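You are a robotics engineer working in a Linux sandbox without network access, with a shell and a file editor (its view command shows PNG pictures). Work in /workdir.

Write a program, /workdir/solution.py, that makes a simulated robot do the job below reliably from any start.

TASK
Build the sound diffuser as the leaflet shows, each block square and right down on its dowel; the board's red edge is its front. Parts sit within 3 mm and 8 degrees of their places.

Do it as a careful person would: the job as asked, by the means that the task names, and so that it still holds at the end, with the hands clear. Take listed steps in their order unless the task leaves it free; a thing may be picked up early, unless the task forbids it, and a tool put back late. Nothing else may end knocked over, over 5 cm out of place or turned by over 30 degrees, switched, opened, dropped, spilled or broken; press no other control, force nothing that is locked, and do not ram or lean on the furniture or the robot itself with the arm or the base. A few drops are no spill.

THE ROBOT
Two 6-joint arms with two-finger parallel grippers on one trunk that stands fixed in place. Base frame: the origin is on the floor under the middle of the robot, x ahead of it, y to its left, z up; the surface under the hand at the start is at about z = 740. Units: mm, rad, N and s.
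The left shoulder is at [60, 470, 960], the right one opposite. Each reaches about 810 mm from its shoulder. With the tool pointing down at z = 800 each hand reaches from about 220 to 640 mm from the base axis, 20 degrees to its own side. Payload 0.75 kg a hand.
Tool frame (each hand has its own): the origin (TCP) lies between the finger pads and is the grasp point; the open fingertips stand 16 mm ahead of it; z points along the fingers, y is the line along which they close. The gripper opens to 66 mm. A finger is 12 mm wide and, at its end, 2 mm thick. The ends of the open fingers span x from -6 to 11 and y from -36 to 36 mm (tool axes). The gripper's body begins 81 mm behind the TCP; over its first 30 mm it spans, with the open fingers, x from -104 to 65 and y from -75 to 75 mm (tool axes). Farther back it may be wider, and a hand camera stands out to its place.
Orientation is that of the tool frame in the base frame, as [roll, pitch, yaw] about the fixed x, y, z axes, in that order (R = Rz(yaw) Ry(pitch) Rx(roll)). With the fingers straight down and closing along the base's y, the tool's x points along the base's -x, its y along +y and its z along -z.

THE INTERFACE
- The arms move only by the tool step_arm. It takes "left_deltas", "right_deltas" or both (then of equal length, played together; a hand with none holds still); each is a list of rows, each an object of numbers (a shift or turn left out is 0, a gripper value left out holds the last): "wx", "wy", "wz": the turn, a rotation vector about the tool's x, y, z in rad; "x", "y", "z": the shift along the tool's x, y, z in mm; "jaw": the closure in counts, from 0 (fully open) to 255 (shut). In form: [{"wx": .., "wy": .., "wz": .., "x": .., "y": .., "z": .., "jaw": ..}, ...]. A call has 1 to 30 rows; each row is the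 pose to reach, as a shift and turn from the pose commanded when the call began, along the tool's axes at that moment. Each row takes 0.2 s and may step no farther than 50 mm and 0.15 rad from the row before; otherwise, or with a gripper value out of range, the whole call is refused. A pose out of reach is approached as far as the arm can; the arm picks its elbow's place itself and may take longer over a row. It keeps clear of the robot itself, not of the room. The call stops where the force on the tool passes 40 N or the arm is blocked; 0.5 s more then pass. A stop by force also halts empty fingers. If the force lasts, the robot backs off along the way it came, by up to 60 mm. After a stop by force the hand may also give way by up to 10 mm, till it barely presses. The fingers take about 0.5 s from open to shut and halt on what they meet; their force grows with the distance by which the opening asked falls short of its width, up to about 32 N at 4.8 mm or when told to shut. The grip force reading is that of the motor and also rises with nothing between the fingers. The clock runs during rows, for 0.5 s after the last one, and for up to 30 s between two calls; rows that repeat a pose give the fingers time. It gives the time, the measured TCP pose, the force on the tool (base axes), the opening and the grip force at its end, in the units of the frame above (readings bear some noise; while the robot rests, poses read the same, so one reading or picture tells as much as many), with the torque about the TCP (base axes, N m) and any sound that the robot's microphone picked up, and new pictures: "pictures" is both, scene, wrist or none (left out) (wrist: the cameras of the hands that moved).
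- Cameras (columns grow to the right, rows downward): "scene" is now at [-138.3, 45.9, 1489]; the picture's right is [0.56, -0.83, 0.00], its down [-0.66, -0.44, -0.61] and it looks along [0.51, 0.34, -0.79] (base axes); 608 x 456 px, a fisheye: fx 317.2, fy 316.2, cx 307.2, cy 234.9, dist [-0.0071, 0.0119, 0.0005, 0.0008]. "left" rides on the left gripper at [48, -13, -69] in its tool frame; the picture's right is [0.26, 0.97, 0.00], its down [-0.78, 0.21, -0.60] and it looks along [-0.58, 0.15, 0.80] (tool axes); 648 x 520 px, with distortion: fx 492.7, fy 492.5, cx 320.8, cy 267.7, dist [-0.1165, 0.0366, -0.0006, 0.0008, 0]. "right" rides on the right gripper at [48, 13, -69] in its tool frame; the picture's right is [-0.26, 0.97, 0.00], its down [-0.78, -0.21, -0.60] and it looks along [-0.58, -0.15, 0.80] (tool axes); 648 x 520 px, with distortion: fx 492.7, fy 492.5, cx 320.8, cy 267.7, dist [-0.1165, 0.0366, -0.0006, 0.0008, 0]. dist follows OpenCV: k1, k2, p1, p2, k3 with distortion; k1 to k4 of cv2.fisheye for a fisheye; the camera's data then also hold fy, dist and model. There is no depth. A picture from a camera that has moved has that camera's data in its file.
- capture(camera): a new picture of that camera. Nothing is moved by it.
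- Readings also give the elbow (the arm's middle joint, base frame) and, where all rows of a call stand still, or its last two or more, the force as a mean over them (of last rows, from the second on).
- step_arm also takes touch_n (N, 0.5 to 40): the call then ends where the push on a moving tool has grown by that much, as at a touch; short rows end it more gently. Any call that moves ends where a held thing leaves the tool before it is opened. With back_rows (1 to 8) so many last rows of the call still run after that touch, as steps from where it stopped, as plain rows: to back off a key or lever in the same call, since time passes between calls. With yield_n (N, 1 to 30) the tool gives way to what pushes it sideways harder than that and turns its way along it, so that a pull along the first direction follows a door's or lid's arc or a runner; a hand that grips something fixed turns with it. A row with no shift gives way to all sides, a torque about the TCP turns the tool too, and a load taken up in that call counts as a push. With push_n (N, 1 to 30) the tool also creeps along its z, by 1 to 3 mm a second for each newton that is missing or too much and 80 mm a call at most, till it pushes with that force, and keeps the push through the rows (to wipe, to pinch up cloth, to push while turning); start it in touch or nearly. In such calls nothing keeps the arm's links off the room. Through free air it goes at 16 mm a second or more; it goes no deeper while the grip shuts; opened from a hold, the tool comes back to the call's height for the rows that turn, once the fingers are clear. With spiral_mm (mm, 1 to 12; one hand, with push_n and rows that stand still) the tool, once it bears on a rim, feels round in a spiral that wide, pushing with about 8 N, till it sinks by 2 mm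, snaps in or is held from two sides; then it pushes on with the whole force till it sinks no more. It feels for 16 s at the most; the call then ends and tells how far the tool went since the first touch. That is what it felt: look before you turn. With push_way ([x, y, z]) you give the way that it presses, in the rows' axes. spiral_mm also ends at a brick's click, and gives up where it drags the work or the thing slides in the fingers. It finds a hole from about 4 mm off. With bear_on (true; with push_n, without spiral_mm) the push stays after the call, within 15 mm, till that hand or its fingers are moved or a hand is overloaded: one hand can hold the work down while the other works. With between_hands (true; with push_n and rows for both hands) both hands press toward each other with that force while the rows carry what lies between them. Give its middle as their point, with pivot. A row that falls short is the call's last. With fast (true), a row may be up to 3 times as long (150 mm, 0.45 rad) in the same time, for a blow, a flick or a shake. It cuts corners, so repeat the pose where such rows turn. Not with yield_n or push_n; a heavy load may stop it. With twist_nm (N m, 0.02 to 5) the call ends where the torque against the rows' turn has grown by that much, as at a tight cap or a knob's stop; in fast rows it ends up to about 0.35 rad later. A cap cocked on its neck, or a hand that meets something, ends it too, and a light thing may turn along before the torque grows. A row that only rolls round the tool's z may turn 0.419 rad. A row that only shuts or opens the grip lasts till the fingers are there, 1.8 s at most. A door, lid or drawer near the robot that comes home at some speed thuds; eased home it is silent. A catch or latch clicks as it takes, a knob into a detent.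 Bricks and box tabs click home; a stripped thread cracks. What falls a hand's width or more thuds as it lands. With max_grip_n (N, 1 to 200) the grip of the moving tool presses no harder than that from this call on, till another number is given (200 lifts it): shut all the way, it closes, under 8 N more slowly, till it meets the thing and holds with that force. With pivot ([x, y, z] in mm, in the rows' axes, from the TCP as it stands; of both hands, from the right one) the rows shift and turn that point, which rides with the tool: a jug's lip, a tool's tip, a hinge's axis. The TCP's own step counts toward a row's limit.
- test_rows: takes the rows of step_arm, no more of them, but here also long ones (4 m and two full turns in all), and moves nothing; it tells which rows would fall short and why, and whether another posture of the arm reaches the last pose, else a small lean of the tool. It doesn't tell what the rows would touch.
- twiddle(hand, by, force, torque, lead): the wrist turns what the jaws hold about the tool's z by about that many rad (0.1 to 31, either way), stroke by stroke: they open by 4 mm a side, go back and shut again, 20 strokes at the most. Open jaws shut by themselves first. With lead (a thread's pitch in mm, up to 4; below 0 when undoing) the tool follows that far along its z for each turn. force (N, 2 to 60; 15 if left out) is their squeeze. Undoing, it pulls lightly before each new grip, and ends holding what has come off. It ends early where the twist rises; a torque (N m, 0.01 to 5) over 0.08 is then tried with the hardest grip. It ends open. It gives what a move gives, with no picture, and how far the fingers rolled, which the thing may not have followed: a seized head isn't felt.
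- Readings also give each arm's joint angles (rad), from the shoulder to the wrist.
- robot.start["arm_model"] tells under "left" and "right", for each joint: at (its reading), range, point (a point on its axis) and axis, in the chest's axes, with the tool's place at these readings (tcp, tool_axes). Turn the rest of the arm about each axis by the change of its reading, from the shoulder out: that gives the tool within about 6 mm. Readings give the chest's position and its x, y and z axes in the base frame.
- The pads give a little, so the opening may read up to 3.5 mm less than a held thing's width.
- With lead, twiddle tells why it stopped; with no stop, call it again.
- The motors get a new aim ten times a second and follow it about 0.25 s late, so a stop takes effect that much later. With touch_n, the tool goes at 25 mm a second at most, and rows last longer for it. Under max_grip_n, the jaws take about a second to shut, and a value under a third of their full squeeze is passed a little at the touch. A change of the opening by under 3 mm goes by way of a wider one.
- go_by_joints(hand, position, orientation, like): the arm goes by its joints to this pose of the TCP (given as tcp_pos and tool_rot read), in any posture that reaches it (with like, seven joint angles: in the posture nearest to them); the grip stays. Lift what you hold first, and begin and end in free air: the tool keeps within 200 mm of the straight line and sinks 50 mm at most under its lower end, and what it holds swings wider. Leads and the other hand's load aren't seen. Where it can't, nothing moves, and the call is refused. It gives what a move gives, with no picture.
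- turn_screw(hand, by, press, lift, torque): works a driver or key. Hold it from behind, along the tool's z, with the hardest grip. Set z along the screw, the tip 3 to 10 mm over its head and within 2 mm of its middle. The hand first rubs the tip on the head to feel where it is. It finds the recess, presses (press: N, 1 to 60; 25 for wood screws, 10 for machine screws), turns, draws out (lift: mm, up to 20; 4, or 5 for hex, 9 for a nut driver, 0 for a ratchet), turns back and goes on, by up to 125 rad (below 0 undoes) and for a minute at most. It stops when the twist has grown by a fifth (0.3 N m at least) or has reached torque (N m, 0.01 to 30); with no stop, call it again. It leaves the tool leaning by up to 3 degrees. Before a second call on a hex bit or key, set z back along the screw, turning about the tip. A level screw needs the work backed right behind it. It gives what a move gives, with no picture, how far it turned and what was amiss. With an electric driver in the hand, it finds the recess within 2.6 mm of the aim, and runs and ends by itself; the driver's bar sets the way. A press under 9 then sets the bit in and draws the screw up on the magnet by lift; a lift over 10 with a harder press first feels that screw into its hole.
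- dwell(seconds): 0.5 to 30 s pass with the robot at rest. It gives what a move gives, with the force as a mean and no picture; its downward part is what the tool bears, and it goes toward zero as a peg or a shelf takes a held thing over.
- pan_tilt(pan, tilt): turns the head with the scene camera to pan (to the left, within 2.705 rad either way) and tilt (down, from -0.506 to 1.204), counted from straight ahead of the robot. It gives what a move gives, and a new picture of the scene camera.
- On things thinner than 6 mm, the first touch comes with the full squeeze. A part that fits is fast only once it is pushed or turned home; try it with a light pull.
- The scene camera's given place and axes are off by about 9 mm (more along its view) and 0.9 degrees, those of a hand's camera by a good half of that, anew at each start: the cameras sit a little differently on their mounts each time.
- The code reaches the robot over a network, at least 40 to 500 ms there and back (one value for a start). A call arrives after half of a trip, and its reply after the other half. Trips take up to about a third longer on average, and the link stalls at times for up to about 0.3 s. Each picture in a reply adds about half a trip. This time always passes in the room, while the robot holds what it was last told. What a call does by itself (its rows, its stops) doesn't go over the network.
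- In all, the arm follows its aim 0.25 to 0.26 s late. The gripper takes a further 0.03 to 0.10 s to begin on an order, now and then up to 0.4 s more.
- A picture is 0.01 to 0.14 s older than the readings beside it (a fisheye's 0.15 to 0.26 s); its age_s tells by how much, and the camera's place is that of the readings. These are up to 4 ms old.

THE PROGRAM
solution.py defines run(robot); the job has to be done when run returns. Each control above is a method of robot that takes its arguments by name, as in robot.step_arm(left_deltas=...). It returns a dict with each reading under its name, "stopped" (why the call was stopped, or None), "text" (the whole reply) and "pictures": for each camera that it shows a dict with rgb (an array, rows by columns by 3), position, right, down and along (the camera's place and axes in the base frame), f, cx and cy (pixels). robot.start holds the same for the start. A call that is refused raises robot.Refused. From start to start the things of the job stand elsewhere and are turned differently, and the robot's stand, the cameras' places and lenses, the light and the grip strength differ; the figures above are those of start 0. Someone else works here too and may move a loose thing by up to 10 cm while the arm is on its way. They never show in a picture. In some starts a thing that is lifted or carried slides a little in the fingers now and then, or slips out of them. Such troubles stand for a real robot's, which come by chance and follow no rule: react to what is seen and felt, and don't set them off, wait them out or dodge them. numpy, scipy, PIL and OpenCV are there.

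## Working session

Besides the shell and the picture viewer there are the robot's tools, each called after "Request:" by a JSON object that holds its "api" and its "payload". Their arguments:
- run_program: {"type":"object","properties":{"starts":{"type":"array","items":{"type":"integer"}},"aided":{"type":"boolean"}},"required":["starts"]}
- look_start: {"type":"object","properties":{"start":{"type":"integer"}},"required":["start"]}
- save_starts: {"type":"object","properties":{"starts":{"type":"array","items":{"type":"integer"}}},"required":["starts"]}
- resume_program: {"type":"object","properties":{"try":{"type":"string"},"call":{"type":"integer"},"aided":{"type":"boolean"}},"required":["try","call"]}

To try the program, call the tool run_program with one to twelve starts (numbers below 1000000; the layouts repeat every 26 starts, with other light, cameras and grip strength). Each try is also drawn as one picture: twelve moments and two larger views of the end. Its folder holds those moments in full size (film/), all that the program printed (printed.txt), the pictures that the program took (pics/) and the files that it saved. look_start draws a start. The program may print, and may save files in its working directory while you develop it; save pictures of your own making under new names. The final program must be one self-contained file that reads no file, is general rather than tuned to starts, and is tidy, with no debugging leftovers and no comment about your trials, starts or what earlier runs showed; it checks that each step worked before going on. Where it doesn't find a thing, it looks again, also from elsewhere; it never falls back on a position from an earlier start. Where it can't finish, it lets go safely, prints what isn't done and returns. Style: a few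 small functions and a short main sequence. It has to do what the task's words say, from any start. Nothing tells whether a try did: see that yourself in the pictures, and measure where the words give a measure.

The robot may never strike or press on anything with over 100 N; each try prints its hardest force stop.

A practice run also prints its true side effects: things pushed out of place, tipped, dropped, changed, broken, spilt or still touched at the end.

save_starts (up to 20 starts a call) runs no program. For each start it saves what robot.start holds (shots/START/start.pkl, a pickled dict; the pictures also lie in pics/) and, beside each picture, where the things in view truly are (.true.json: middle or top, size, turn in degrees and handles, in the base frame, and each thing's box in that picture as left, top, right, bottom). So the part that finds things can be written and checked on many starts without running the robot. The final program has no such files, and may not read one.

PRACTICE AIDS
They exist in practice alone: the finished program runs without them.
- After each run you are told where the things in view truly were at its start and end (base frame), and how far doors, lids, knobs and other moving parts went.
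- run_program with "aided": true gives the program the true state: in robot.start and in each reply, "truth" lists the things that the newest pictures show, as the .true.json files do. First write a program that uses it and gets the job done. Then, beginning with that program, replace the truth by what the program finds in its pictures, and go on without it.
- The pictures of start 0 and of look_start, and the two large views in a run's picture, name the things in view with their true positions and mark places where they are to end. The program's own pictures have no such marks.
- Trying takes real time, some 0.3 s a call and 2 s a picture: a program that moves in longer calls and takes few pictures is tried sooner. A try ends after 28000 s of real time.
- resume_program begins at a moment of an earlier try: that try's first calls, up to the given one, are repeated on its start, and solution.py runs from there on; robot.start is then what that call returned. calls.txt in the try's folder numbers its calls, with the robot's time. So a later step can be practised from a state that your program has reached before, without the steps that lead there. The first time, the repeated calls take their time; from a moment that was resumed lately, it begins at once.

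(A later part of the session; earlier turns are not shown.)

```bash
cd /workdir && cat src/a_geo.py src/b_arm.py
```

```text
"""Builds the sound diffuser: fifteen blocks, the shortest first, each onto its dowel.

Both arms first calibrate themselves on the board's dowels. The left hand sets all blocks; one
that it cannot take where it stands is first moved to a better spot. Poses are 4 x 4 matrices.
"""
import collections
import contextlib
import copy
import functools
import itertools
import operator

import cv2
import numpy as np
from numpy.linalg import inv, norm
from scipy import ndimage
from scipy.optimize import least_squares
from scipy.spatial.distance import cdist
from scipy.spatial.transform import Rotation

DEG = np.pi / 180
UP = np.array([0.0, 0.0, 1.0])
TABLE = 740.0

# The leaflet: its steps in order, and its view from above with the red edge below the last row.
HEIGHT = {"cream": 25.0, "orange": 50.0, "teal": 75.0, "brown": 100.0}
LEAFLET = (("brown", "orange", "teal", "cream"),
           ("cream", "teal", "brown", "orange"),
           ("teal", "brown", "cream", "teal"),
           (None, "cream", "orange", "brown"))
SIDE, ROUNDING, PITCH = 38.0, 1.0, 40.0
BOARD_SIZE, DOWEL_LENGTH, DOWEL_RADIUS = (180.0, 180.0, 18.0), 12.0, 4.0
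CELLS = [(kind, np.array([(j - 1.5) * PITCH, (1.5 - i) * PITCH, BOARD_SIZE[2]]))
         for i, row in enumerate(LEAFLET) for j, kind in enumerate(row) if kind]
DOWEL_HEADS = np.array([place + [0, 0, DOWEL_LENGTH - 0.6] for _, place in CELLS])


class Trouble(Exception):
    """A step did not go as planned."""


# ---------------------------------------------------------------- geometry

def shift(x=0.0, y=0.0, z=0.0):
    pose = np.eye(4)
    pose[:3, 3] = x, y, z
    return pose


def turn(axis, angle):
    i, j = {"x": (1, 2), "y": (2, 0), "z": (0, 1)}[axis]
    pose = np.eye(4)
    pose[i, i] = pose[j, j] = np.cos(angle)
    pose[j, i] = np.sin(angle)
    pose[i, j] = -pose[j, i]
    return pose


def carry(pose, points):
    return np.asarray(points, float) @ pose[:3, :3].T + pose[:3, 3]


def nudge(pose, step):
    """The pose shifted by step[:3] and turned about its own origin by the vector step[3:6]."""
    moved = shift(*step[:3]) @ pose
    moved[:3, :3] = Rotation.from_rotvec(step[3:6]).as_matrix() @ pose[:3, :3]
    return moved


def gap(start, end):
    """The step that nudges start to end."""
    return np.r_[end[:3, 3] - start[:3, 3],
                 Rotation.from_matrix(end[:3, :3] @ start[:3, :3].T).as_rotvec()]


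def unit(vectors):
    return vectors / np.maximum(norm(vectors, axis=-1, keepdims=True), 1e-9)


def heading(vector):
    return np.arctan2(vector[1], vector[0])


def lattice(xs, ys, zs):
    return np.stack(np.meshgrid(xs, ys, zs, indexing="ij"), -1).astype(float)


class Box:
    """A block, the board or an obstacle. Its origin is the middle of its foot."""

    def __init__(self, kind, pose, size=None):
        self.kind, self.pose = kind, pose
        self.half = np.array(size or (SIDE, SIDE, HEIGHT[kind])) / 2

    @property
    def frame(self):
        return self.pose @ shift(z=self.half[2])

    @property
    def middle(self):
        return self.pose[:3, 3] + self.half[2] * self.pose[:3, 2]

    @property
    def top(self):
        return self.middle[2] + abs(self.pose[2, :3]) @ self.half

    @property
    def bottom(self):
        return 2 * self.middle[2] - self.top

    @property
    def upright(self):
        return self.pose[2, 2] > 0.99

    def distance(self, points):
        beyond = np.maximum(abs((points - self.middle) @ self.pose[:3, :3]) - self.half, 0)
        return np.sqrt(beyond ** 2 @ np.ones(3))

    def surface(self):
        return carry(self.frame, lattice(*[(-1, 0, 1)] * 3).reshape(-1, 3) * self.half)

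    def outline(self, eye):
        """Points on the outline as seen from the eye, with its direction and outward normal."""
        eye = (eye - self.middle) @ self.pose[:3, :3]
        found, spacing = [], min(norm(eye) / 60, 4)
        for axis, signs in itertools.product(np.eye(3), itertools.product((1, -1), repeat=2)):
            corner = np.insert(signs, axis.argmax(), 0)
            if np.sum(corner * eye > self.half) == 1:
                core, end = corner * (self.half - ROUNDING), self.half @ axis - 2 - spacing / 2
                across = np.cross(axis, unit(core - eye))
                normal = unit(across) * np.sign(across @ corner)
                found += [(core + ROUNDING * normal + along * axis, axis, normal)
                          for along in np.linspace(-end, end, int(2 * end * norm(across) / spacing) + 2)]
        points, ways, normals = np.swapaxes(np.reshape(found, (-1, 3, 3)) @ self.pose[:3, :3].T, 0, 1)
        return points + self.middle, ways, normals

    def hides(self, eye, points, margin=0.0):
        start = (eye - self.middle) @ self.pose[:3, :3]
        ray = (points - eye) @ self.pose[:3, :3] + 1e-9
        a, b = (-self.half - margin - start) / ray, (self.half + margin - start) / ray
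        enter, leave = np.minimum(a, b).max(-1), np.maximum(a, b).min(-1)
        return (enter < leave) & (enter < 1) & (leave > 0)


class Dowel(Box):
    """The bare dowel of a seat. It has the colour of the cream blocks."""

    def __init__(self, seat):
        super().__init__("cream", seat.pose, (2 * DOWEL_RADIUS, 2 * DOWEL_RADIUS, DOWEL_LENGTH))

    def outline(self, eye):
        angles = heading(self.middle - eye) + np.r_[-90, -90, 90, 90, -80:81:20] * DEG
        outward = np.c_[np.cos(angles), np.sin(angles), 0 * angles]
        heights = np.r_[4, 8, 4, 8, [DOWEL_LENGTH - ROUNDING] * 9]
        cores = self.pose[:3, 3] + (DOWEL_RADIUS - ROUNDING) * outward + np.outer(heights, UP)
        ways = np.vstack([[UP] * 4, np.cross(outward[4:], UP)])
        normals = unit(np.cross(ways, cores - eye))
        normals *= np.sign((normals * outward).sum(1, keepdims=True))
        return cores + ROUNDING * normals, ways, normals


def but(things, one):
    return [thing for thing in things if thing is not one]


def distances(points, things):
    return np.array([thing.distance(points) for thing in things])


def inset(ground, points):
    """How far the points lie inside the ground's bounding box, however the table may be turned."""
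    angles = np.add.outer((-6, 0, 6), range(0, 360, 90)).ravel() * DEG
    ways = np.array([np.cos(angles), np.sin(angles)])
    return ((ground @ ways).max(0) - points[..., :2] @ ways).min(-1)


# ---------------------------------------------------------------- arms

UPPER_ARM, FOREARM, HAND, REACH = (60.0, 0.0, 300.0), 300.0, 200.0, 601.5
JOINT_RANGE = np.array([[-0.05, -1.7, 0.3, -2.8, 0.15, -2.8], [2.0, 1.205, 3.0, 2.8, 2.12, 2.8]])
# How far the joints trail their command: for each N m of weight, and by friction.
DROOP = np.array([0, 3.5, 1.0, 10.0, 4.0, 0]) / 1000
FRICTION = np.array([2.5, 18.5, 5.5, 2, 3.5, 2.5]) / 1000
RUN_UP = np.array([6, 20, 17, 14, 19, 10]) / 1000
PINCH = shift(3.5, 0, 14)
WIDE_OPEN = 66.0
# A finger's outline for shut jaws: outer edge, tip, inner edge.
FINGER_EDGES = np.array([[(14.63, 15.0, -15), (8.31, 2.39, 15.45)],
                         [(7.5, -0.31, 15.45), (-0.4, -0.31, 15.45)],
                         [(-1.32, -0.31, 15.45), (-18.25, 4.25, -33.3)]])
# Balls that fill the upper arm, the two halves of the forearm and the hand's body, by link.
BALL = 21.0
BALLS = {1: lattice([0, 30], [-25, 0, 25], [250, 275, 300]),
         2: lattice([0], [-28, 0, 28], np.arange(0, 200, 25)),
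         3: lattice([0], [-20, 0, 20], np.arange(-100, 1, 25)),
         6: np.array([(-88, 0, -120), (0, 58, -95), (0, -58, -95), (48, 0, -80), (-45, 0, -180)])}
# Spread of an arm's errors: camera mount, joint zeros, sag under load, footing.
ERROR_SPREAD = np.r_[[6] * 3, [0.5 * DEG] * 3, [2 * DEG] * 6, [0.3 * DEG] * 4, 3, 3, 3, [0.5 * DEG] * 3]


def pointing(yaw, tilt):
    """Fingers down, then tilted outward along the heading yaw."""
    return turn("z", yaw) @ turn("y", np.pi - tilt)


def finger_edges(width):
    return np.array([(FINGER_EDGES + [0, width / 2, 0]) * [1, side, 1] for side in (1, -1)])


class Chain:
    """The kinematics of one arm, with what is known of its errors."""

    def __init__(self, name):
        self.name, self.sign = name, {"left": -1, "right": 1}[name]
        self.shoulder = np.array([60.0, -470.0 * self.sign, 960.0])
        self.grey, self.lamp, self.lamp_margin = None, None, 48.0
        along = unit(np.array([-0.5765, -0.1527 * self.sign, 0.8027]))
        right = unit(np.cross(along, [0, 0, 1]))
        self.bracket = shift(47.8, 12.66 * self.sign, -69.2)
        self.bracket[:3, :3] = np.c_[right, np.cross(along, right), along]
        self.adopt(np.zeros(len(ERROR_SPREAD)))

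    def adopt(self, errors):
        self.errors, self.mount = errors, nudge(self.bracket, errors)
        self.footing = nudge(shift(*self.shoulder), errors[16:]) @ shift(*-self.shoulder)

    def links(self, joints):
        """The frames of the six joints and of the tool."""
        offsets = (self.shoulder, (), UPPER_ARM, (0, 0, FOREARM), (), ())
        frames = [np.eye(4)]
        for offset, axis, angle in zip(offsets, "zyyzyz", joints):
            angle *= self.sign if axis == "z" else 1
            frames.append(frames[-1] @ shift(*offset) @ turn(axis, angle))
        return frames[1:] + [frames[-1] @ shift(z=HAND)]

    def forward(self, joints):
        return self.links(joints)[-1]

    def jacobian(self, links, point):
        axes = np.array([link[:3, 2] * self.sign if axis == "z" else link[:3, 1]
                         for link, axis in zip(links, "zyyzyz")])
        return np.c_[np.cross(axes, point - np.array(links)[:6, :3, 3]), axes].T

    def wrist(self, pose):
        return carry(inv(self.footing) @ pose, (0, 0, -HAND)) - self.shoulder

    def inverse(self, pose):
        wrist, upper = self.wrist(pose), norm(UPPER_ARM)
        crook = np.arctan2(UPPER_ARM[0], UPPER_ARM[2])
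        span = min(norm(wrist), REACH + 1)
        bend = np.arccos((span ** 2 - upper ** 2 - FOREARM ** 2) / (2 * upper * FOREARM))
        lift = (np.arctan2(norm(wrist[:2]), wrist[2])
                - np.arctan2(FOREARM * np.sin(bend), upper + FOREARM * np.cos(bend)))
        rest = (turn("z", heading(wrist)) @ turn("y", lift + bend)).T @ inv(self.footing) @ pose
        return np.array([self.sign * heading(wrist), lift - crook, bend + crook,
                         self.sign * heading(rest[:2, 2]), np.arccos(np.clip(rest[2, 2], -1, 1)),
                         self.sign * np.arctan2(rest[2, 1], -rest[2, 0])])

    def lamp_gap(self, joints):
        """How far the arm stays from the lamp."""
        if self.lamp is None or joints[0] > 1.1:
            return np.inf
        links = self.links(joints)
        middles = np.vstack([carry(links[k], balls.reshape(-1, 3)) for k, balls in BALLS.items()])
        return cdist(middles, self.lamp).min() - BALL

    def reaches(self, pose, spare=0.0):
        if norm(self.wrist(pose)) > REACH - spare:
            return False
        joints, (low, high) = self.inverse(pose), JOINT_RANGE + self.errors[6:12]
        return np.all((joints > low) & (joints < high)) and self.lamp_gap(joints) > self.lamp_margin

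    def leaned(self, pose):
        """The pose, leaned as far as it takes to reach it and to keep the arm off the lamp."""
        for _ in range(60):
            way = pose[:3, 3] - self.shoulder
            if norm(self.wrist(pose)) <= REACH:
                if self.lamp_gap(self.inverse(pose)) > self.lamp_margin - 6:
                    break
                way = np.array([-way[1], way[0], 0])
            pose = nudge(pose, np.r_[0, 0, 0, unit(np.cross(pose[:3, 2], way)) * DEG])
        return pose

    def cleared(self, joints, spare, height=0.0):
        """The joints, kept in range, with the tool above the height and the arm swung away from the lamp."""
        joints = np.clip(joints, *JOINT_RANGE + self.errors[6:12] + [[-0.03], [0.03]])
        while self.forward(joints)[2, 3] < height and joints[1] > JOINT_RANGE[0, 1]:
            joints[1] -= 0.005
        while self.lamp_gap(joints) < self.lamp_margin + spare:
            joints[0] += 0.01
        return joints

    def weight(self, joints):
        """The torque of the arm's own weight on each joint."""
        links = self.links(joints)
        masses = ((1, 0.8, carry(links[1], (42, 0, 210))), (2, 0.75, carry(links[2], (0, 0, 180))),
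                  (4, 0.75, carry(links[5], (-8, 0, 85))))
        return sum(-0.0098 * mass * self.jacobian(links, middle)[2] * (np.arange(6) <= last)
                   for last, mass, middle in masses)

    def misreading(self, joints):
        """How far the joints truly stand from their readings."""
        return self.errors[6:12] + np.r_[0, self.errors[12:16], 0] * self.weight(joints)

    def corrected(self, read_pose, joints):
        """Where the tool truly is at these readings."""
        true = self.forward(joints + self.misreading(joints))
        return self.footing @ true @ inv(self.forward(joints)) @ read_pose

    def posture(self, pose):
        """The joints that bring the tool to this pose, or as near to it as is safe."""
        return self.cleared(self.inverse(self.leaned(pose)), -8)


class Arm(Chain):
    """One arm with its gripper and its camera."""

    def __init__(self, robot, name):
        super().__init__(name)
        self.robot, self.reply = robot, robot.start
        self.rest = shift(220, -280 * self.sign, 1000) @ pointing(0.6 * self.sign, 0)
        self.order = self.goal = self.joints = self.load = None
        self.way, self.trim = np.zeros(6), np.zeros(6)

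    def read(self, what):
        return np.array(self.reply[f"{self.name}_{what}"], float)

    def readings(self):
        pose = shift(*self.read("tcp_pos"))
        pose[:3, :3] = Rotation.from_euler("xyz", self.read("tool_rot")).as_matrix()
        return pose, np.delete(self.read("joint angles"), 2)

    @property
    def pose(self):
        return self.corrected(*self.readings())

    def restart(self, pose):
        """Goes to a pose in free air by an absolute command, on which later rows build."""
        joints = self.posture(pose)
        order = joints - self.misreading(joints) - DROOP * self.weight(joints)
        target = self.forward(order)
        self.heed(self.robot.go_by_joints(
            hand=self.name, position=target[:3, 3].tolist(), like=np.insert(order, 2, 0).tolist(),
            orientation=Rotation.from_matrix(target[:3, :3]).as_euler("xyz").tolist()))
        self.order, self.goal, self.joints, self.trim = order, pose, joints, np.zeros(6)

    def heed(self, reply):
        """Takes in the reply to a move. After a stop, the command is where the arm stands."""
        self.reply = reply
        if reply["stopped"] or "out of reach" in reply["text"]:
            self.order = self.joints = self.readings()[1]
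            self.goal = self.pose
            raise Trouble(f"the {self.name} arm: {reply['stopped'] or 'out of reach'}")

    def strides(self, start, end):
        """Joint commands from start to end, each within one row of the last."""
        for count in itertools.count(1):
            orders = np.linspace(start, end, count + 1)
            frames = [self.forward(order) for order in orders]
            steps = np.array([gap(a, b) for a, b in zip(frames, frames[1:])])
            if np.all(norm(steps.reshape(-1, 2, 3), axis=2) < [30, 0.14]):
                return list(orders[1:])

    def send(self, orders, **extra):
        """Plays joint commands as rows."""
        orders = [order for pair in zip([self.order] + orders, orders) for order in self.strides(*pair)]
        for first in range(0, len(orders), 30):
            part, back = orders[first:first + 30], inv(self.forward(self.order))
            rows = [dict(zip(("x", "y", "z", "wx", "wy", "wz"),
                             gap(np.eye(4), back @ self.forward(order)).tolist()), **extra)
                    for order in part]
            self.heed(self.robot.step_arm(**{f"{self.name}_deltas": rows}))
            self.order = part[-1]

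    def drive(self, postures, press=0.0):
        """Moves through the postures, making up for weight and friction, and presses down with so many N."""
        orders, links = [], self.links(postures[-1])
        pressing = -press * self.jacobian(links, (links[-1] @ PINCH)[:3, 3])[2] / 1000
        for joints in postures + postures[-1:]:
            self.way, self.joints = np.clip(self.way + (joints - self.joints) / 0.002, -1, 1), joints
            lead = FRICTION * self.way + DROOP * (pressing - self.weight(joints)) + self.trim
            orders.append(joints - self.misreading(joints) + lead)
        self.send(orders)

    def follow(self, poses, press=0.0):
        self.goal = poses[-1]
        self.drive([self.posture(pose) for pose in poses], press)

    def travel(self, pose, height):
        """Rises to the height, crosses over and comes down to the pose; goes straight if it is over it."""
        if norm(gap(self.goal, pose) / [12, 12, np.inf, 0.2, 0.2, 0.2]) < 1:
            self.follow(line(self.goal, pose))
        else:
            up, down = ([self.posture(each) for each in line(end, shift(z=max(0, height - end[2, 3])) @ end)]
                        for end in (self.goal, pose))
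            across = [self.cleared(each, 6, height) for each in np.linspace(up[-1], down[-1], 12)[1:-1]]
            self.drive(up + across + down[::-1])
        self.goal, self.trim = pose, np.zeros(6)

    def carrying(self, place):
        """The tool's pose that has the load in this place."""
        return place.pose @ inv(self.load.pose)

    def miss(self, pose, tip):
        """How far the point tip of the tool is from where the pose would have it."""
        return carry(self.pose, tip) - carry(pose, tip)

    def settle(self, pose, tip, tolerance):
        """Comes up to the pose as if to sink on from it, again and again, till the tip is in place."""
        self.goal, joints = pose, self.posture(pose)
        run_up = RUN_UP * np.where(self.posture(shift(z=-8) @ pose) - joints < -0.001, -1, 1)
        run_up[1] = RUN_UP[1]
        for attempt in range(16):
            self.drive([joints - part * run_up for part in (1, 1, 0.5, 0)])
            miss = self.miss(pose, tip)
            note("  settle", miss, gap(pose, self.pose)[3:] / DEG)
            if norm(miss / [1, 1, 3]) < tolerance * (1 + attempt / 8 + (attempt / 10) ** 3):
                return
            excess = self.inverse(self.pose) - self.inverse(pose)
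            self.trim -= np.clip(excess, -0.02, 0.02) / (1 + attempt / 2)
        raise Trouble(f"the {self.name} hand does not come to its place")

    def open(self, width):
        self.send([self.order] * 4, jaw=int(np.interp(width, (0, 38, 50, 66), (255, 110, 60, 0))))

    def look(self):
        self.reply = self.robot.dwell(seconds=0.5)
        picture = self.robot.capture(camera=self.name)["pictures"][self.name]
        return View(self, picture)


def line(start, end):
    step = gap(start, end)
    return [nudge(start, step * part) for part in np.linspace(0, 1, int(norm(step[:3]) / 25) + 2)]
```

```bash
cd /workdir && cat src/e_plan.py
```

```text
# ---------------------------------------------------------------- planning

GRIP_DEPTH = 15.0
OPENINGS = np.array([46.0, 52.0, 60.0])
LEAST_COST, MOVE_COST, BLOCKER_COST, DETOUR_COST = 2, 3, 8, 25
# A grip: the fingers' slant to the block's axis, and how far below its head they pinch it.
Grip = collections.namedtuple("Grip", "arm slant depth")
Hold = collections.namedtuple("Hold", "cost arm block tool width rise blockers")
Route = collections.namedtuple("Route", "cost holds")
NO_ROUTE = Route(130, [])
by_cost = operator.attrgetter("cost")


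@functools.cache
def hand_points(width):
    """Points on the outside of the fingers, the rail, the two cameras and the wrist."""
    parts = [lattice((-33, -11, 11, 33), np.linspace(-75, 75, 9), (-81, -111)),
             lattice((41, 65), (-26, 0, 26), (-62, -88)),
             lattice((-107, -81, -55), (-22, 0, 22), (-98, -140)),
             lattice((-35, 0, 35), (-35, 0, 35), (-140, -170, -200))]
    for back in (0, 3, 7, 11, 15, 20, 25, 30, 37, 45, 55, 65, 80):
        low, high, inner, outer = (np.interp(back, (0, 30, 65), values) for values in (
            (-1.3, -12, -24), (8.4, 19, 31), (0, 3, 6), (2.7, 15.3, 23)))
        ys = np.outer((1, -1), (width / 2 + inner, width / 2 + outer)).ravel()
        parts.append(lattice(np.linspace(low, high, 5), ys, [15.5 - back]))
    return np.vstack([part.reshape(-1, 3) for part in parts])


def fences(ground):
    """Boxes for the table, the robot's deck, the leaflets behind the ground and the kit to its right."""
    (near, right), far = ground.min(0), ground[:, 0].max()
    return [Box("table", shift(500, 0, TABLE - 400), (2000, 2000, 400)),
            Box("deck", shift(0, 0, TABLE), (380, 1400, 105)),
            Box("leaflet", shift(far + 10, 0, TABLE) @ turn("y", 24 * DEG) @ shift(50), (100, 1000, 350)),
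            *(Box("kit", shift(near + back + 300, right - aside - 200, TABLE), (600, 400, height))
              for back, aside, height in ((30, 17, 50), (-100, 28, 68), (110, 38, 108)))]


def rate_hold(arm, block, tool, things, loose):
    """The hold with its cost, opening and the loose blocks in its way; None where there is no room."""
    if not arm.reaches(tool, 4):
        return None
    body = block.surface()
    tops = [thing.top for thing in things if thing.kind in HEIGHT and thing.distance(body).min() < 10]
    rise = max(max(tops, default=0) - block.bottom, block.top - (tool @ PINCH)[2, 3]) + 12
    if not arm.reaches(shift(z=rise) @ tool, 4):
        return None
    stretched = arm.inverse(shift(z=rise - 8) @ tool)[1] - arm.inverse(shift(z=rise) @ tool)[1] < 0.002
    skew = np.arccos(min(1, abs(tool[:3, 1] @ block.pose[:3, :3]).max()))
    breadth = (SIDE + 10 * np.sin(skew)) / np.cos(skew)
    points = np.array([hand_points(width) for width in OPENINGS])
    room = (distances(carry(tool, points), things) + 0.03 * (points[..., 2] - 15)).min(-1)
    loaded = np.vstack([points[1], carry(inv(tool), body)])
    for raised in (shift(z=rise + up) @ tool for up in (30, 70)):
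        if not arm.reaches(raised):
            room = np.minimum(room, distances(carry(arm.leaned(raised), loaded), things).min(-1)[:, None] - 2)
    in_way = (room < 3.5) & np.array([[thing in loose] for thing in things])
    room = np.minimum(np.where(in_way, np.inf, room).min(0), (OPENINGS - breadth) / 2)
    costs = np.where(room > 2.5, 16 / np.maximum(room - 1, 1) + BLOCKER_COST * in_way.sum(0), np.inf)
    best, joints = costs.argmin(), arm.inverse(tool)
    awkward = (joints[3] / 1.2) ** 2 + (0.3 / joints[4]) ** 2 + (joints[5] / 2.2) ** 2 + 2.5 * stretched
    lopsided = norm(((tool @ PINCH)[:3, 3] - block.middle)[:2]) * block.half[2] / 400
    cost = costs[best] + 6 * (1 + tool[2, 2]) + awkward + lopsided + 20 / arm.lamp_gap(joints)
    blockers = list(itertools.compress(things, in_way[:, best]))
    return Hold(cost, arm, block, tool, OPENINGS[best], rise, blockers) if cost < np.inf else None


def grip_depths(block):
    """A block that stands is held by its head, any other also by its middle or its foot."""
    length = HEIGHT[block.kind]
    return [GRIP_DEPTH] if block.upright or length < SIDE else [GRIP_DEPTH, length / 2, length - GRIP_DEPTH]


def cheapest(holds):
    return min((hold.cost for hold in holds.values()), default=np.inf)


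class Planner:
    """Plans a move: a hold that takes a block and one that puts it down. Loose blocks may be moved."""

    def __init__(self, arms, things, loose, ground):
        self.arms, self.things, self.loose, self.ground = arms, things, loose, ground

    def without(self, block):
        return Planner(self.arms, but(self.things, block), self.loose, self.ground)

    def sparing(self, block):
        return Planner(self.arms, self.things, but(self.loose, block), self.ground)

    def around(self, block):
        """What a hand on this block could touch."""
        things = self.things + fences(np.vstack([self.ground, block.surface()[:, :2]]))
        return [thing for thing in but(things, block) if thing.distance(block.middle) < 210]

    def hold(self, block, grip, things, skews=(0,)):
        """The best hold on the block with this grip, or None."""
        holds = []
        for side, skew in itertools.product(range(0, 360, 90), skews):
            pinch = block.pose @ shift(z=HEIGHT[block.kind] - grip.depth)
            pinch = pinch @ pointing((side + skew) * DEG, grip.slant * DEG)
            if pinch[2, 2] < -0.39 and carry(inv(pinch), block.surface())[:, 2].min() > -58:
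                hold = rate_hold(grip.arm, block, pinch @ inv(PINCH), things, self.loose)
                holds += [hold._replace(cost=hold.cost + abs(skew) / 3)] if hold else []
        return min(holds, key=by_cost, default=None)

    def holds(self, block, arms, slants=range(-180, 180, 6), skews=(0,)):
        """The holds on the block by their grips, the cheapest first."""
        things = self.around(block)
        grips = itertools.starmap(Grip, itertools.product(arms, slants, grip_depths(block)))
        holds = {grip: hold for grip in grips if (hold := self.hold(block, grip, things, skews))}
        return dict(sorted(holds.items(), key=lambda item: item[1].cost))

    def first_holds(self, block):
        """The holds on a block where it is; askew ones too, if it is hard to reach."""
        holds = self.holds(block, self.arms)
        return holds if cheapest(holds) < 7 else self.holds(block, self.arms, skews=range(-24, 25, 8))

    def last_holds(self, seat):
        """The left hand's holds on a block in the seat; the steeper, the better."""
        holds = self.holds(seat, self.arms[:1], range(0, 55, 6))
        return {grip: hold._replace(cost=hold.cost + (grip.slant / 20) ** 2) for grip, hold in holds.items()}

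    def link(self, holds, place, limit):
        """The cheapest pair of one of the holds and a like hold on the place, if under the limit."""
        best, things = Route(limit, []), self.around(place)
        for grip, hold in holds.items():
            other = hold.cost + LEAST_COST < best.cost and self.hold(place, grip, things)
            if other and hold.cost + other.cost < best.cost:
                best = Route(hold.cost + other.cost, [hold, other])
        return best

    def stops(self, kind):
        """Ways to put a block down on the table, with their costs and the loose blocks in their way."""
        grid = plane(TABLE + 10, 12)
        grid = grid[inset(self.ground, grid) > 22]
        fixed = [thing for thing in self.things if thing not in self.loose] + fences(self.ground)[1:]
        grid = grid[distances(grid, fixed).min(0) > 36]
        room = distances(grid, self.things + fixed).min(0)
        costs = 8 - room.clip(0, 75) / 15 - inset(self.ground, grid).clip(0, 60) / 20
        spots, stops = [], []
        for cost, spot in sorted(zip(costs, grid), key=operator.itemgetter(0)):
            if all(norm(spot - other) > 35 for _, other in spots):
                spots.append((cost, spot))
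        for (cost, spot), lying in itertools.product(spots, (False, True)):
            for yaw in range(0, 360, 45) if lying else (0, -30, 30):
                stop = resting(kind, *spot[:2], heading(spot - self.arms[0].shoulder) + yaw * DEG, lying)
                body = stop.surface()
                if distances(body, fixed).min() > 10 and inset(self.ground, body).min() > -5:
                    blockers = list(itertools.compress(self.things, distances(body, self.things).min(1) < 12))
                    stops.append((cost + BLOCKER_COST * len(blockers) + DETOUR_COST * lying, stop, blockers))
        return sorted(stops, key=operator.itemgetter(0))

    def anywhere(self, cost):
        """Stand-ins for the holds with which a block would go on from a stop, the left hand's preferred."""
        return {Grip(arm, slant, GRIP_DEPTH): Hold(cost + extra + (slant / 30) ** 2, *[None] * 5, [])
                for arm, extra in zip(self.arms, (0, 8)) for slant in (0, 12, 24, 36, -36, 48, -48)}

    def route(self, block, ends, best, reserved=()):
        """The cheapest route by a stop on the table, clear of the reserved holds, if it beats the best."""
        if best.cost < cheapest(ends) + MOVE_COST + 3 * LEAST_COST:
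            return best
        starts, others = self.first_holds(block), self.without(block)
        taken = [np.vstack([carry(hold.tool, hand_points(hold.width)), hold.block.surface()])
                 for hold in reserved if hold.block]
        for cost, stop, blockers in others.stops(block.kind):
            left = best.cost - cost - MOVE_COST
            if left < cheapest(starts) + cheapest(ends) + 2 * LEAST_COST:
                break
            if any(stop.distance(points).min() < 14 for points in taken):
                continue
            first = others.link(starts, stop, left - cheapest(ends) - LEAST_COST)
            if first.holds and (second := others.link(ends, stop, left - first.cost)).holds:
                first.holds[1].blockers.extend(blockers)
                best = Route(cost + MOVE_COST + first.cost + second.cost, first.holds + second.holds[::-1])
        return best

    def toward(self, seat):
        """The next move toward filling the seat, or None."""
        blocks, best = [block for block in self.loose if block.kind == seat.kind], NO_ROUTE
        ends = {block: self.without(block).last_holds(seat) for block in blocks}
        for block in blocks:
            if (direct := self.link(ends[block], block, best.cost)).holds:
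                best = Route(direct.cost, direct.holds[::-1])
        for block in blocks:
            best = self.route(block, ends[block], best)
            best = self.route(block, self.anywhere(cheapest(ends[block]) + DETOUR_COST), best)
        return self.begin(best.holds, [], lambda planner: planner.toward(seat))

    def aside(self, block, reserved):
        """The next move toward setting the block down somewhere handy, clear of the reserved holds."""
        holds = self.route(block, self.anywhere(0), NO_ROUTE, reserved).holds[:2]
        return self.begin(holds, reserved, lambda planner: planner.aside(block, reserved))

    def unload(self, arm):
        """The best hold that puts the arm's load, as it sits, down on the table close by; or None."""
        held = Box(arm.load.kind, arm.pose @ arm.load.pose)
        below = resting(held.kind, *held.middle[:2], heading(held.pose[:, 0]), False)
        stops = [stop for _, stop, blockers in self.stops(held.kind) if not blockers]
        if inset(self.ground, below.middle) > 10 and distances(below.surface(), self.things).min() > 3:
            stops.append(below)
        holds = []
        for stop, side in itertools.product(stops, range(0, 360, 90)):
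            place = Box(stop.kind, stop.pose @ turn("z", side * DEG))
            if hold := rate_hold(arm, place, arm.carrying(place), self.around(place), []):
                way = norm(gap(held.pose, place.pose) / np.repeat([15, 0.2], 3))
                holds.append(hold._replace(cost=hold.cost + way - 10 * place.upright))
        return min(holds, key=by_cost, default=None)

    def begin(self, holds, reserved, replan):
        """A route's first move, or the move that clears its way."""
        for blocker in [blocker for hold in holds for blocker in hold.blockers][:1]:
            clearing = self.sparing(holds[0].block).aside(blocker, reserved + holds)
            return clearing or replan(self.sparing(blocker))
        return holds[:2]

    def rescue(self, seats):
        """The next move toward fetching a block that would be shut in once the seats are filled."""
        fixed = [thing for thing in self.things if thing not in self.loose]
        for block in self.loose:
            now, later = (Planner(self.arms, things, [], self.ground) for things in (fixed, fixed + seats))
            cost = cheapest(later.first_holds(block))
            move = cost > 10 and cost > cheapest(now.first_holds(block)) + 3 and self.aside(block, [])
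            if move:
                return move
        return None

    def moves(self, seats):
        """Moves that go on with the leaflet's present step, the most urgent first."""
        kind = min((seat.kind for seat in seats), key=HEIGHT.get)
        seats = [seat for seat in seats if seat.kind == kind]
        seats.sort(key=lambda seat: -norm(seat.middle - self.arms[0].shoulder))
        for block in sorted(self.loose, key=lambda block: -block.bottom):
            if block.bottom > TABLE + 5 or abs(block.pose[2, :3]).max() < 0.99:
                yield self.aside(block, [])
        if len(seats) == sum(row.count(kind) for row in LEAFLET):
            yield self.rescue(seats)
        yield from map(self.toward, seats)
```

```bash
cd /workdir && cat src/f_job.py src/z_main.py
```

```text
# ---------------------------------------------------------------- keeping track

HEAD_POSES = ((0.3, 0.75), (0.1, 0.9), (0.55, 0.6))
SURVEY = {"left": ((330, 330), (310, 190), (380, 90), (540, 40), (660, 150), (640, 260), (640, 370),
                   (500, 330)),
          "right": ((340, -90), (370, 30), (510, -10), (640, 0), (630, -110), (490, -100))}
LAMP_VIEWPOINT = shift(230, 20, 1120) @ pointing(76 * DEG, 78 * DEG)


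class Job:
    """The two arms, and what is known of the things on the table."""

    def __init__(self, robot):
        self.robot, self.arms = robot, [Arm(robot, "left"), Arm(robot, "right")]
        self.board, self.ground, self.wary = None, None, False
        self.loose, self.seats, self.seated = [], [], []

    @property
    def parts(self):
        return [self.board] + self.loose + self.seated

    @property
    def dowels(self):
        return [Dowel(seat) for seat in self.seats]

    def planner(self):
        return Planner(self.arms, self.parts + self.dowels, self.loose, self.ground)

    def travel(self, arm, pose):
        """Takes the hand and its load to the pose, over everything; the other arm makes way first."""
        for other in self.arms:
            if other is not arm and other.goal is not other.rest and pose is not arm.rest:
                self.travel(other, other.rest)
        top = max([TABLE + 100] + [block.top for block in self.loose + self.seated])
        arm.travel(pose, top + 15 + (norm(arm.load.surface(), axis=1).max() if arm.load else 40))

    def look(self, arm, pose):
        self.travel(arm, pose)
        if arm.read("width") < WIDE_OPEN - 2:
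            arm.open(WIDE_OPEN)
        return arm.look()

    def view(self, arm, point, ranges=(170, 220), rolls=(0, -35, 35)):
        """A list with a picture of the point from above; empty if the arm cannot take one."""
        poses = viewpoints(arm, point, rolls, ranges, (0, 45, 90))
        return [self.look(arm, pose) for pose in itertools.islice(poses, 1)]

    def view_end(self, block):
        """A list with the best picture that can be had of an end face of a lying block."""
        choices = [(arm, pose) for arm in self.arms
                   for pose in viewpoints(arm, block.middle, (0, -70, 70), (200, 250), range(-180, 180, 30))]
        choices.sort(key=lambda choice: -abs(unit(choice[1][:3, 3] - block.middle) @ block.pose[:3, 2]))
        return [self.look(*choice) for choice in choices[:1]]

    def survey(self, arm, attempt):
        """Pictures of the arm's side of the table; each attempt takes them from elsewhere."""
        aside = 40 * min(attempt, 1) * np.array([np.cos(2.4 * attempt), np.sin(2.4 * attempt)])
        return [view for spot, roll in itertools.product(SURVEY[arm.name], (-35, 35))
                for view in self.view(arm, np.r_[spot + aside, TABLE + 40], (260, 210, 165, 340), [roll])]

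    def move_board(self, motion):
        for box in [self.board] + self.seated + self.seats:
            box.pose = motion @ box.pose

    def track_board(self, views, spread, spans):
        """Moves the board, its blocks and its seats to where the views have them, unless they refute it."""
        boxes = [copy.copy(box) for box in [self.board] + self.seated] + self.dowels
        matches = fit(views, boxes, boxes + self.loose, spread, spans)
        note("  board", round(share(matches), 2), gap(self.board.pose, boxes[0].pose)[[0, 1, 2, 5]] / [1, 1, 1, DEG], len(matches))
        keep("board", (views, self.parts, self.seats))
        if refuted(matches):
            return False
        self.move_board(boxes[0].pose @ inv(self.board.pose))
        return True

    def sits(self, views, block):
        """Whether the views leave no doubt that the seated block is square and down on its dowel."""
        seen = copy.copy(block)
        matches = fit(views, [seen], but(self.parts, block), ON_DOWEL, (3, 1.5))
        askew = abs(gap(self.board.pose, seen.pose)[5])
        note("  seated", round(share(matches), 2), round(askew / DEG, 1), gap(block.pose, seen.pose)[:3], len(matches), block.kind)
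        off = norm((seen.middle - block.middle) / [2.5, 2.5, 7])
        return not refuted(matches) and off < 1 and askew < 6 * DEG

    def check_ground(self, view):
        """Checks that nothing of a block's colour covers ground that should be bare."""
        grid = plane(TABLE, 3)
        near = (inset(self.ground, grid) > 0) & (norm(grid - view.eye, axis=2) < 420)
        bare = near & view.shows(grid, self.parts, 4)
        covered = view.at(sum(view.colours[kind] for kind in HEIGHT) - view.colours["shadow"], grid) > 0
        if self.wary and ndimage.binary_erosion(bare & covered, np.ones((7, 7))).any():
            raise Trouble("a block has been moved")


def scan_room(job):
    """Finds the lamp, if there is one, with the head's camera. Gives the board's rough pose."""
    found, left = None, job.arms[0]
    for pan, tilt in HEAD_POSES:
        scene = Picture(job.robot.pan_tilt(pan=pan, tilt=tilt)["pictures"]["scene"])
        keep("scene", scene)
        found = found or find_board(scene)
        if left.lamp is None:
            left.lamp = find_lamp(scene, 24)
        if found and left.lamp is not None:
            break
    found = found or next(filter(None, map(find_board, job.survey(left, 0))), None)
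    if not found:
        raise Trouble("the board is not to be seen")
    return found[0]


def get_bearings(job, attempt):
    """Finds the board and the lamp, calibrates both arms and finds the blocks."""
    rough, views, (left, right) = scan_room(job), [], job.arms
    lamp_view = job.look(right, LAMP_VIEWPOINT)
    for arm in (right, left):
        poses = viewpoints(arm, rough[:3, 3] + 25 * UP, rolls=range(-120, 121, 30), ranges=(170, 220, 280),
                           swings=range(-60, 61, 30))
        views += [job.look(arm, pose) for pose in varied(arm, list(poses), 9)] + job.survey(arm, attempt)
        arm.grey = table_grey([view for view in views if view.arm is arm])
    job.board = calibrate(job.arms, views, rough)
    lamp_view.locate()
    keep("lamp", (lamp_view, left.lamp))
    keep("survey", (job.arms, views, job.board))
    lamp = find_lamp(lamp_view, 4)
    if lamp is not None and (left.lamp is None or norm(lamp[0] - left.lamp[0]) < 60):
        left.lamp, left.lamp_margin = lamp, 25.0
    job.seats = [Box(kind, job.board.pose @ shift(*place)) for kind, place in CELLS]
    job.loose = find_blocks(views, job.parts, kinds(job.seats))
    job.ground, job.wary = np.vstack([part.surface() for part in job.parts])[:, :2], True
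    note("found", len(job.loose))


def take_stock(job, attempt):
    """Looks over the whole table again, and finds the board and every block anew."""
    views = [view for arm in job.arms[::-1] for view in job.survey(arm, attempt)]
    close = [view for roll in (-70, 0, 70)
             for view in job.view(job.arms[0], job.board.middle, (280, 230), [roll])]
    keep("stock", (views + close, job.parts, job.seats, job.ground))
    job.loose, views = [], views + close
    if not job.track_board(views, ON_TABLE, (8, 4, 2, 1)):
        job.move_board(seek_board(best_views(views, job.board, [], 4), job.board, job.seated + job.dowels))
        if not job.track_board(views, ON_TABLE, (8, 4, 2, 1)):
            raise Trouble("the board is not to be seen")
    for block in [block for block in job.seated if not job.sits(close, block)]:
        job.seated.remove(block)
        job.seats.append(block)
    job.loose = find_blocks(views, job.parts, kinds(job.seats))
    for kind in (kinds(job.seats) - kinds(job.loose)).elements():
        job.loose += filter(None, [find_tumbled(views, kind, job.parts, job.ground)])
    for block in list(job.loose):
        if abs(block.pose[2, 2]) < 0.5:
            views += job.view_end(block)
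        if is_reversed(views, block, job.parts):
            block.pose = block.frame @ turn("x", np.pi) @ shift(z=-block.half[2])
        for seat in job.seats:
            if seat.kind == block.kind and block.upright and seat.distance(block.surface()).max() < 1.8:
                job.loose.remove(block)
                job.seats.remove(seat)
                job.seated.append(seat)
    note("STOCK", len(job.loose), len(job.seated), [(b.kind, b.middle.round(), b.pose[:3, 2]) for b in job.loose if not b.upright or b.bottom > 745])


# ---------------------------------------------------------------- handling

PRESS = 5.0


def locate(job, hold):
    """Checks from above that the hold's block, or free place, is as it was last seen."""
    for view in job.view(hold.arm, hold.block.middle):
        keep("pre", (view, hold.block, job.parts, job.ground))
        if hold.block in job.loose:
            before = hold.block.middle
            matches = fit([view], [hold.block], job.parts, ON_TABLE)
            note("  pre", round(share(matches), 2), hold.block.middle - before)
            if refuted(matches) or norm(hold.block.middle - before) > 5:
                raise Trouble(f"the {hold.block.kind} block is not where it was")
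            if hold.block.upright and is_reversed([view], hold.block, job.parts):
                raise Trouble(f"the {hold.block.kind} block stands on its head")
        job.check_ground(view)


def take(job, hold, reach, grip):
    """Grips the block with the tool at reach in the block's frame, and lifts it."""
    arm, block, tip = hold.arm, hold.block, PINCH[:3, 3]
    arm.open(hold.width)
    job.travel(arm, shift(z=hold.rise + 6) @ block.pose @ reach)
    view, seen = arm.look(), copy.copy(block)
    matches = fit([view], [seen], but(job.parts, block), CLOSE_BY, (9, 5, 3, 2))
    keep("hover", (view, seen, job.parts))
    note("  hover", round(share(matches), 2), gap(block.pose, seen.pose)[[0, 1, 2, 5]] / [1, 1, 1, DEG], len(matches))
    if refuted(matches):
        raise Trouble(f"the {block.kind} block is not where it was")
    job.check_ground(view)
    tool = seen.pose @ reach
    arm.settle(shift(z=hold.rise) @ tool, tip, 1.2)
    arm.follow(line(arm.goal, tool))
    note("  down", arm.miss(tool, tip))
    if 1.5 < arm.miss(tool, tip)[2] < 8:
        arm.follow([shift(z=-arm.miss(tool, tip)[2]) @ tool])
    if norm(arm.miss(tool, tip) + 1.5 * UP) > 6.5:
        raise Trouble("the fingers met something")
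    job.loose.remove(block)
    arm.load = Box(block.kind, grip)
    arm.open(0)
    if not SIDE - 4 < arm.read("width") < SIDE + 9:
        arm.open(hold.width)
        arm.load = None
        raise Trouble(f"the fingers missed the {block.kind} block")
    arm.follow(line(tool, shift(z=hold.rise) @ tool))
    check_load(job, arm)
    if np.min(arm.load.half - abs(carry(inv(arm.load.frame), tip))) < 5:
        raise Trouble(f"the {block.kind} block hangs by its edge")


def check_load(job, arm):
    """Looks how the block sits in the fingers, in which it may have slid or swung. Gives the picture."""
    view, tool = arm.look(), arm.pose
    if view.width < SIDE - 6:
        raise Trouble(f"the {arm.load.kind} block slipped out")
    view.clear, fits = view.frame, [(0.35, tool @ arm.load.pose)]
    for swing, slide in itertools.product((0, -12, 12, -28, 28, -45, 45, -65, 65, -85, 85), (0, -6, -12, 6)):
        swung = tool @ PINCH @ turn("y", swing * DEG) @ inv(PINCH)
        block = Box(arm.load.kind, shift(z=slide) @ swung @ arm.load.pose)
        matches = fit([view], [block], job.parts, IN_HAND, (6, 3, 1.5, 1), tool[:3, :3])
        fits.append((share(matches) - 0.15 * bool(swing) - 0.05 * bool(slide), block.pose))
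        if fits[-1][0] > 0.78:
            break
    best, pose = max(fits, key=operator.itemgetter(0))
    keep("load", (view, Box(arm.load.kind, pose), job.parts))
    note("  load", round(best, 2), view.width, (gap(arm.load.pose, inv(tool) @ pose) / np.repeat([1, DEG], 3))[::2], len(fits))
    arm.load.pose = inv(tool) @ pose
    view.locate()
    return view


def lower(job, arm, place, rise, slack):
    """Sinks the load to its place, swaying where it catches, and presses. Tells whether it is down."""
    aside, sways = np.zeros(2), [3.0, 2.5, 2.0, 1.2]

    def miss():
        return (arm.pose @ arm.load.pose - place.pose)[:3, 3]

    for height in [*np.arange(14, rise - 2, 7)[::-1], 5, 0]:
        arm.follow([shift(*aside, height) @ arm.carrying(place)], 0 if height else PRESS)
        note("  lower", round(height), miss() - [0, 0, height], arm.read("ft_force"))
        aside = np.clip(aside - 0.4 * miss()[:2] * (height > 5), -2, 2)
        limit = height + 4 if height else slack
        while miss()[2] > limit or not height:
            check_load(job, arm)
            if miss()[2] <= limit:
                break
            if not sways or norm(gap(arm.goal, arm.carrying(place))[3:]) > 4 * DEG:
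                return False
            circle = np.r_[0, sways.pop() * np.exp(1j * np.arange(0, 451, 45) * DEG), 0]
            arm.follow([shift(at.real, at.imag, miss()[2] - 1) @ arm.carrying(place) for at in circle], PRESS)
            note("  sway", miss(), arm.read("ft_force"))
    return True


def put(job, hold):
    """Sets the load down in the hold's place, on the table or on its dowel, and lets go."""
    arm, place, on_board = hold.arm, hold.block, hold.block in job.seats
    job.travel(arm, shift(z=hold.rise + 6) @ arm.carrying(place))
    for _ in range(3):
        view = check_load(job, arm)
        if on_board and not job.track_board([view], BARELY, (5, 3, 1.5, 1)):
            raise Trouble("the board is not where it was")
        job.check_ground(view)
        over = shift(z=hold.rise - 6) @ arm.carrying(place)
        hand = carry(arm.carrying(place), hand_points(OPENINGS[0]))
        if distances(hand, job.planner().around(place)).min() < 0.5 or arm.leaned(over) is not over:
            raise Trouble(f"the {place.kind} block has shifted too far in the fingers")
        arm.settle(over, arm.load.pose[:3, 3], 0.6 if on_board else 2.5)
        if lower(job, arm, place, hold.rise - 6, 1.8 if on_board else 5):
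            break
        arm.follow(line(arm.goal, shift(z=12) @ over))
    else:
        job.loose += [] if on_board else [place]
        raise Trouble(f"something is in the way of the {place.kind} block")
    arm.open(min(hold.width, arm.read("width") + 13))
    arm.load = None
    (job.seated if on_board else job.loose).append(place)
    job.seats = but(job.seats, place)
    arm.follow(line(arm.goal, over))


def check_seats(job, blocks, rolls=((0, -35, 35),)):
    """Looks from above whether the blocks sit right."""
    point = (job.board.middle + np.mean([block.middle for block in blocks], axis=0)) / 2
    views = [view for roll in rolls for view in job.view(job.arms[0], point, (250, 200), roll)]
    if not (views and job.track_board(views, ON_TABLE, (8, 4, 2, 1.5))):
        raise Trouble("the board is not where it was")
    for block in blocks:
        if not job.sits(views, block):
            raise Trouble(f"the {block.kind} block does not sit right")


def put_down(job):
    """Puts what the hands still hold on the table."""
    for arm in job.arms:
        if arm.read("width") < SIDE - 6:
            arm.load = None
        if arm.load:
            hold = job.planner().unload(arm)
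            note("MOVE", arm.load.kind, arm.name, "unload", hold and [(hold.block.middle.round(), round(np.arccos(min(1, -hold.tool[2, 2])) / DEG), round(hold.cost, 1).item(), 0)])
            if not hold:
                raise Trouble("there is no room to put a block down")
            put(job, hold)


def park(job):
    """Takes both hands to their rest, clear of the table."""
    for arm in job.arms:
        if arm.goal is not None:
            job.travel(arm, arm.rest)
        arm.restart(arm.rest)


# ---------------------------------------------------------------- the job

PATIENCE = 10


def build(job):
    """Moves block after block, till all are seated."""
    for count in itertools.takewhile(lambda _: job.seats, itertools.count()):
        keep("state", (job.arms, job.board, job.loose, job.seats, job.seated, job.ground))
        move = next(filter(None, job.planner().moves(job.seats)), None)
        if not move or count > 3 * len(CELLS):
            raise Trouble("no block for the next dowel can be reached")
        note("MOVE", move[0].block.kind, move[0].arm.name, [(h.block.middle.round(), round(np.arccos(min(1, -h.tool[2, 2])) / DEG), round(h.cost, 1).item(), h.width.item()) for h in move], move[1].block in job.seats)
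        source, target = move
        reach = inv(source.block.pose) @ source.tool
        if target.block not in job.seats:
            locate(job, target)
        locate(job, source)
        take(job, source, reach, inv(target.tool) @ target.block.pose)
        put(job, target)
        job.wary = True
        if target.block in job.seated:
            check_seats(job, [target.block])
    check_seats(job, job.seated, rolls=((-70, -35), (70, 35)))


def give_up(job):
    """Puts down what is held, takes the hands away and tells what is left to do."""
    for step in (put_down, park):
        with contextlib.suppress(Trouble, job.robot.Refused):
            step(job)
    left = [seat.kind for seat in job.seats] if job.board else [kind for kind, _ in CELLS]
    print("Not done. Blocks still to be set:", ", ".join(left) or "none, but the last check failed")


def run(robot):
    job, setbacks = Job(robot), []
    while setbacks.count(len(job.seated)) < PATIENCE:
        try:
            put_down(job)
            park(job)
            (take_stock if job.board else get_bearings)(job, len(setbacks))
            build(job)
            park(job)
            return
        except (Trouble, robot.Refused) as trouble:
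            note("TROUBLE", trouble)
            print(f"Taking stock again: {trouble}.")
            setbacks.append(len(job.seated))
            job.wary = False
    give_up(job)
```

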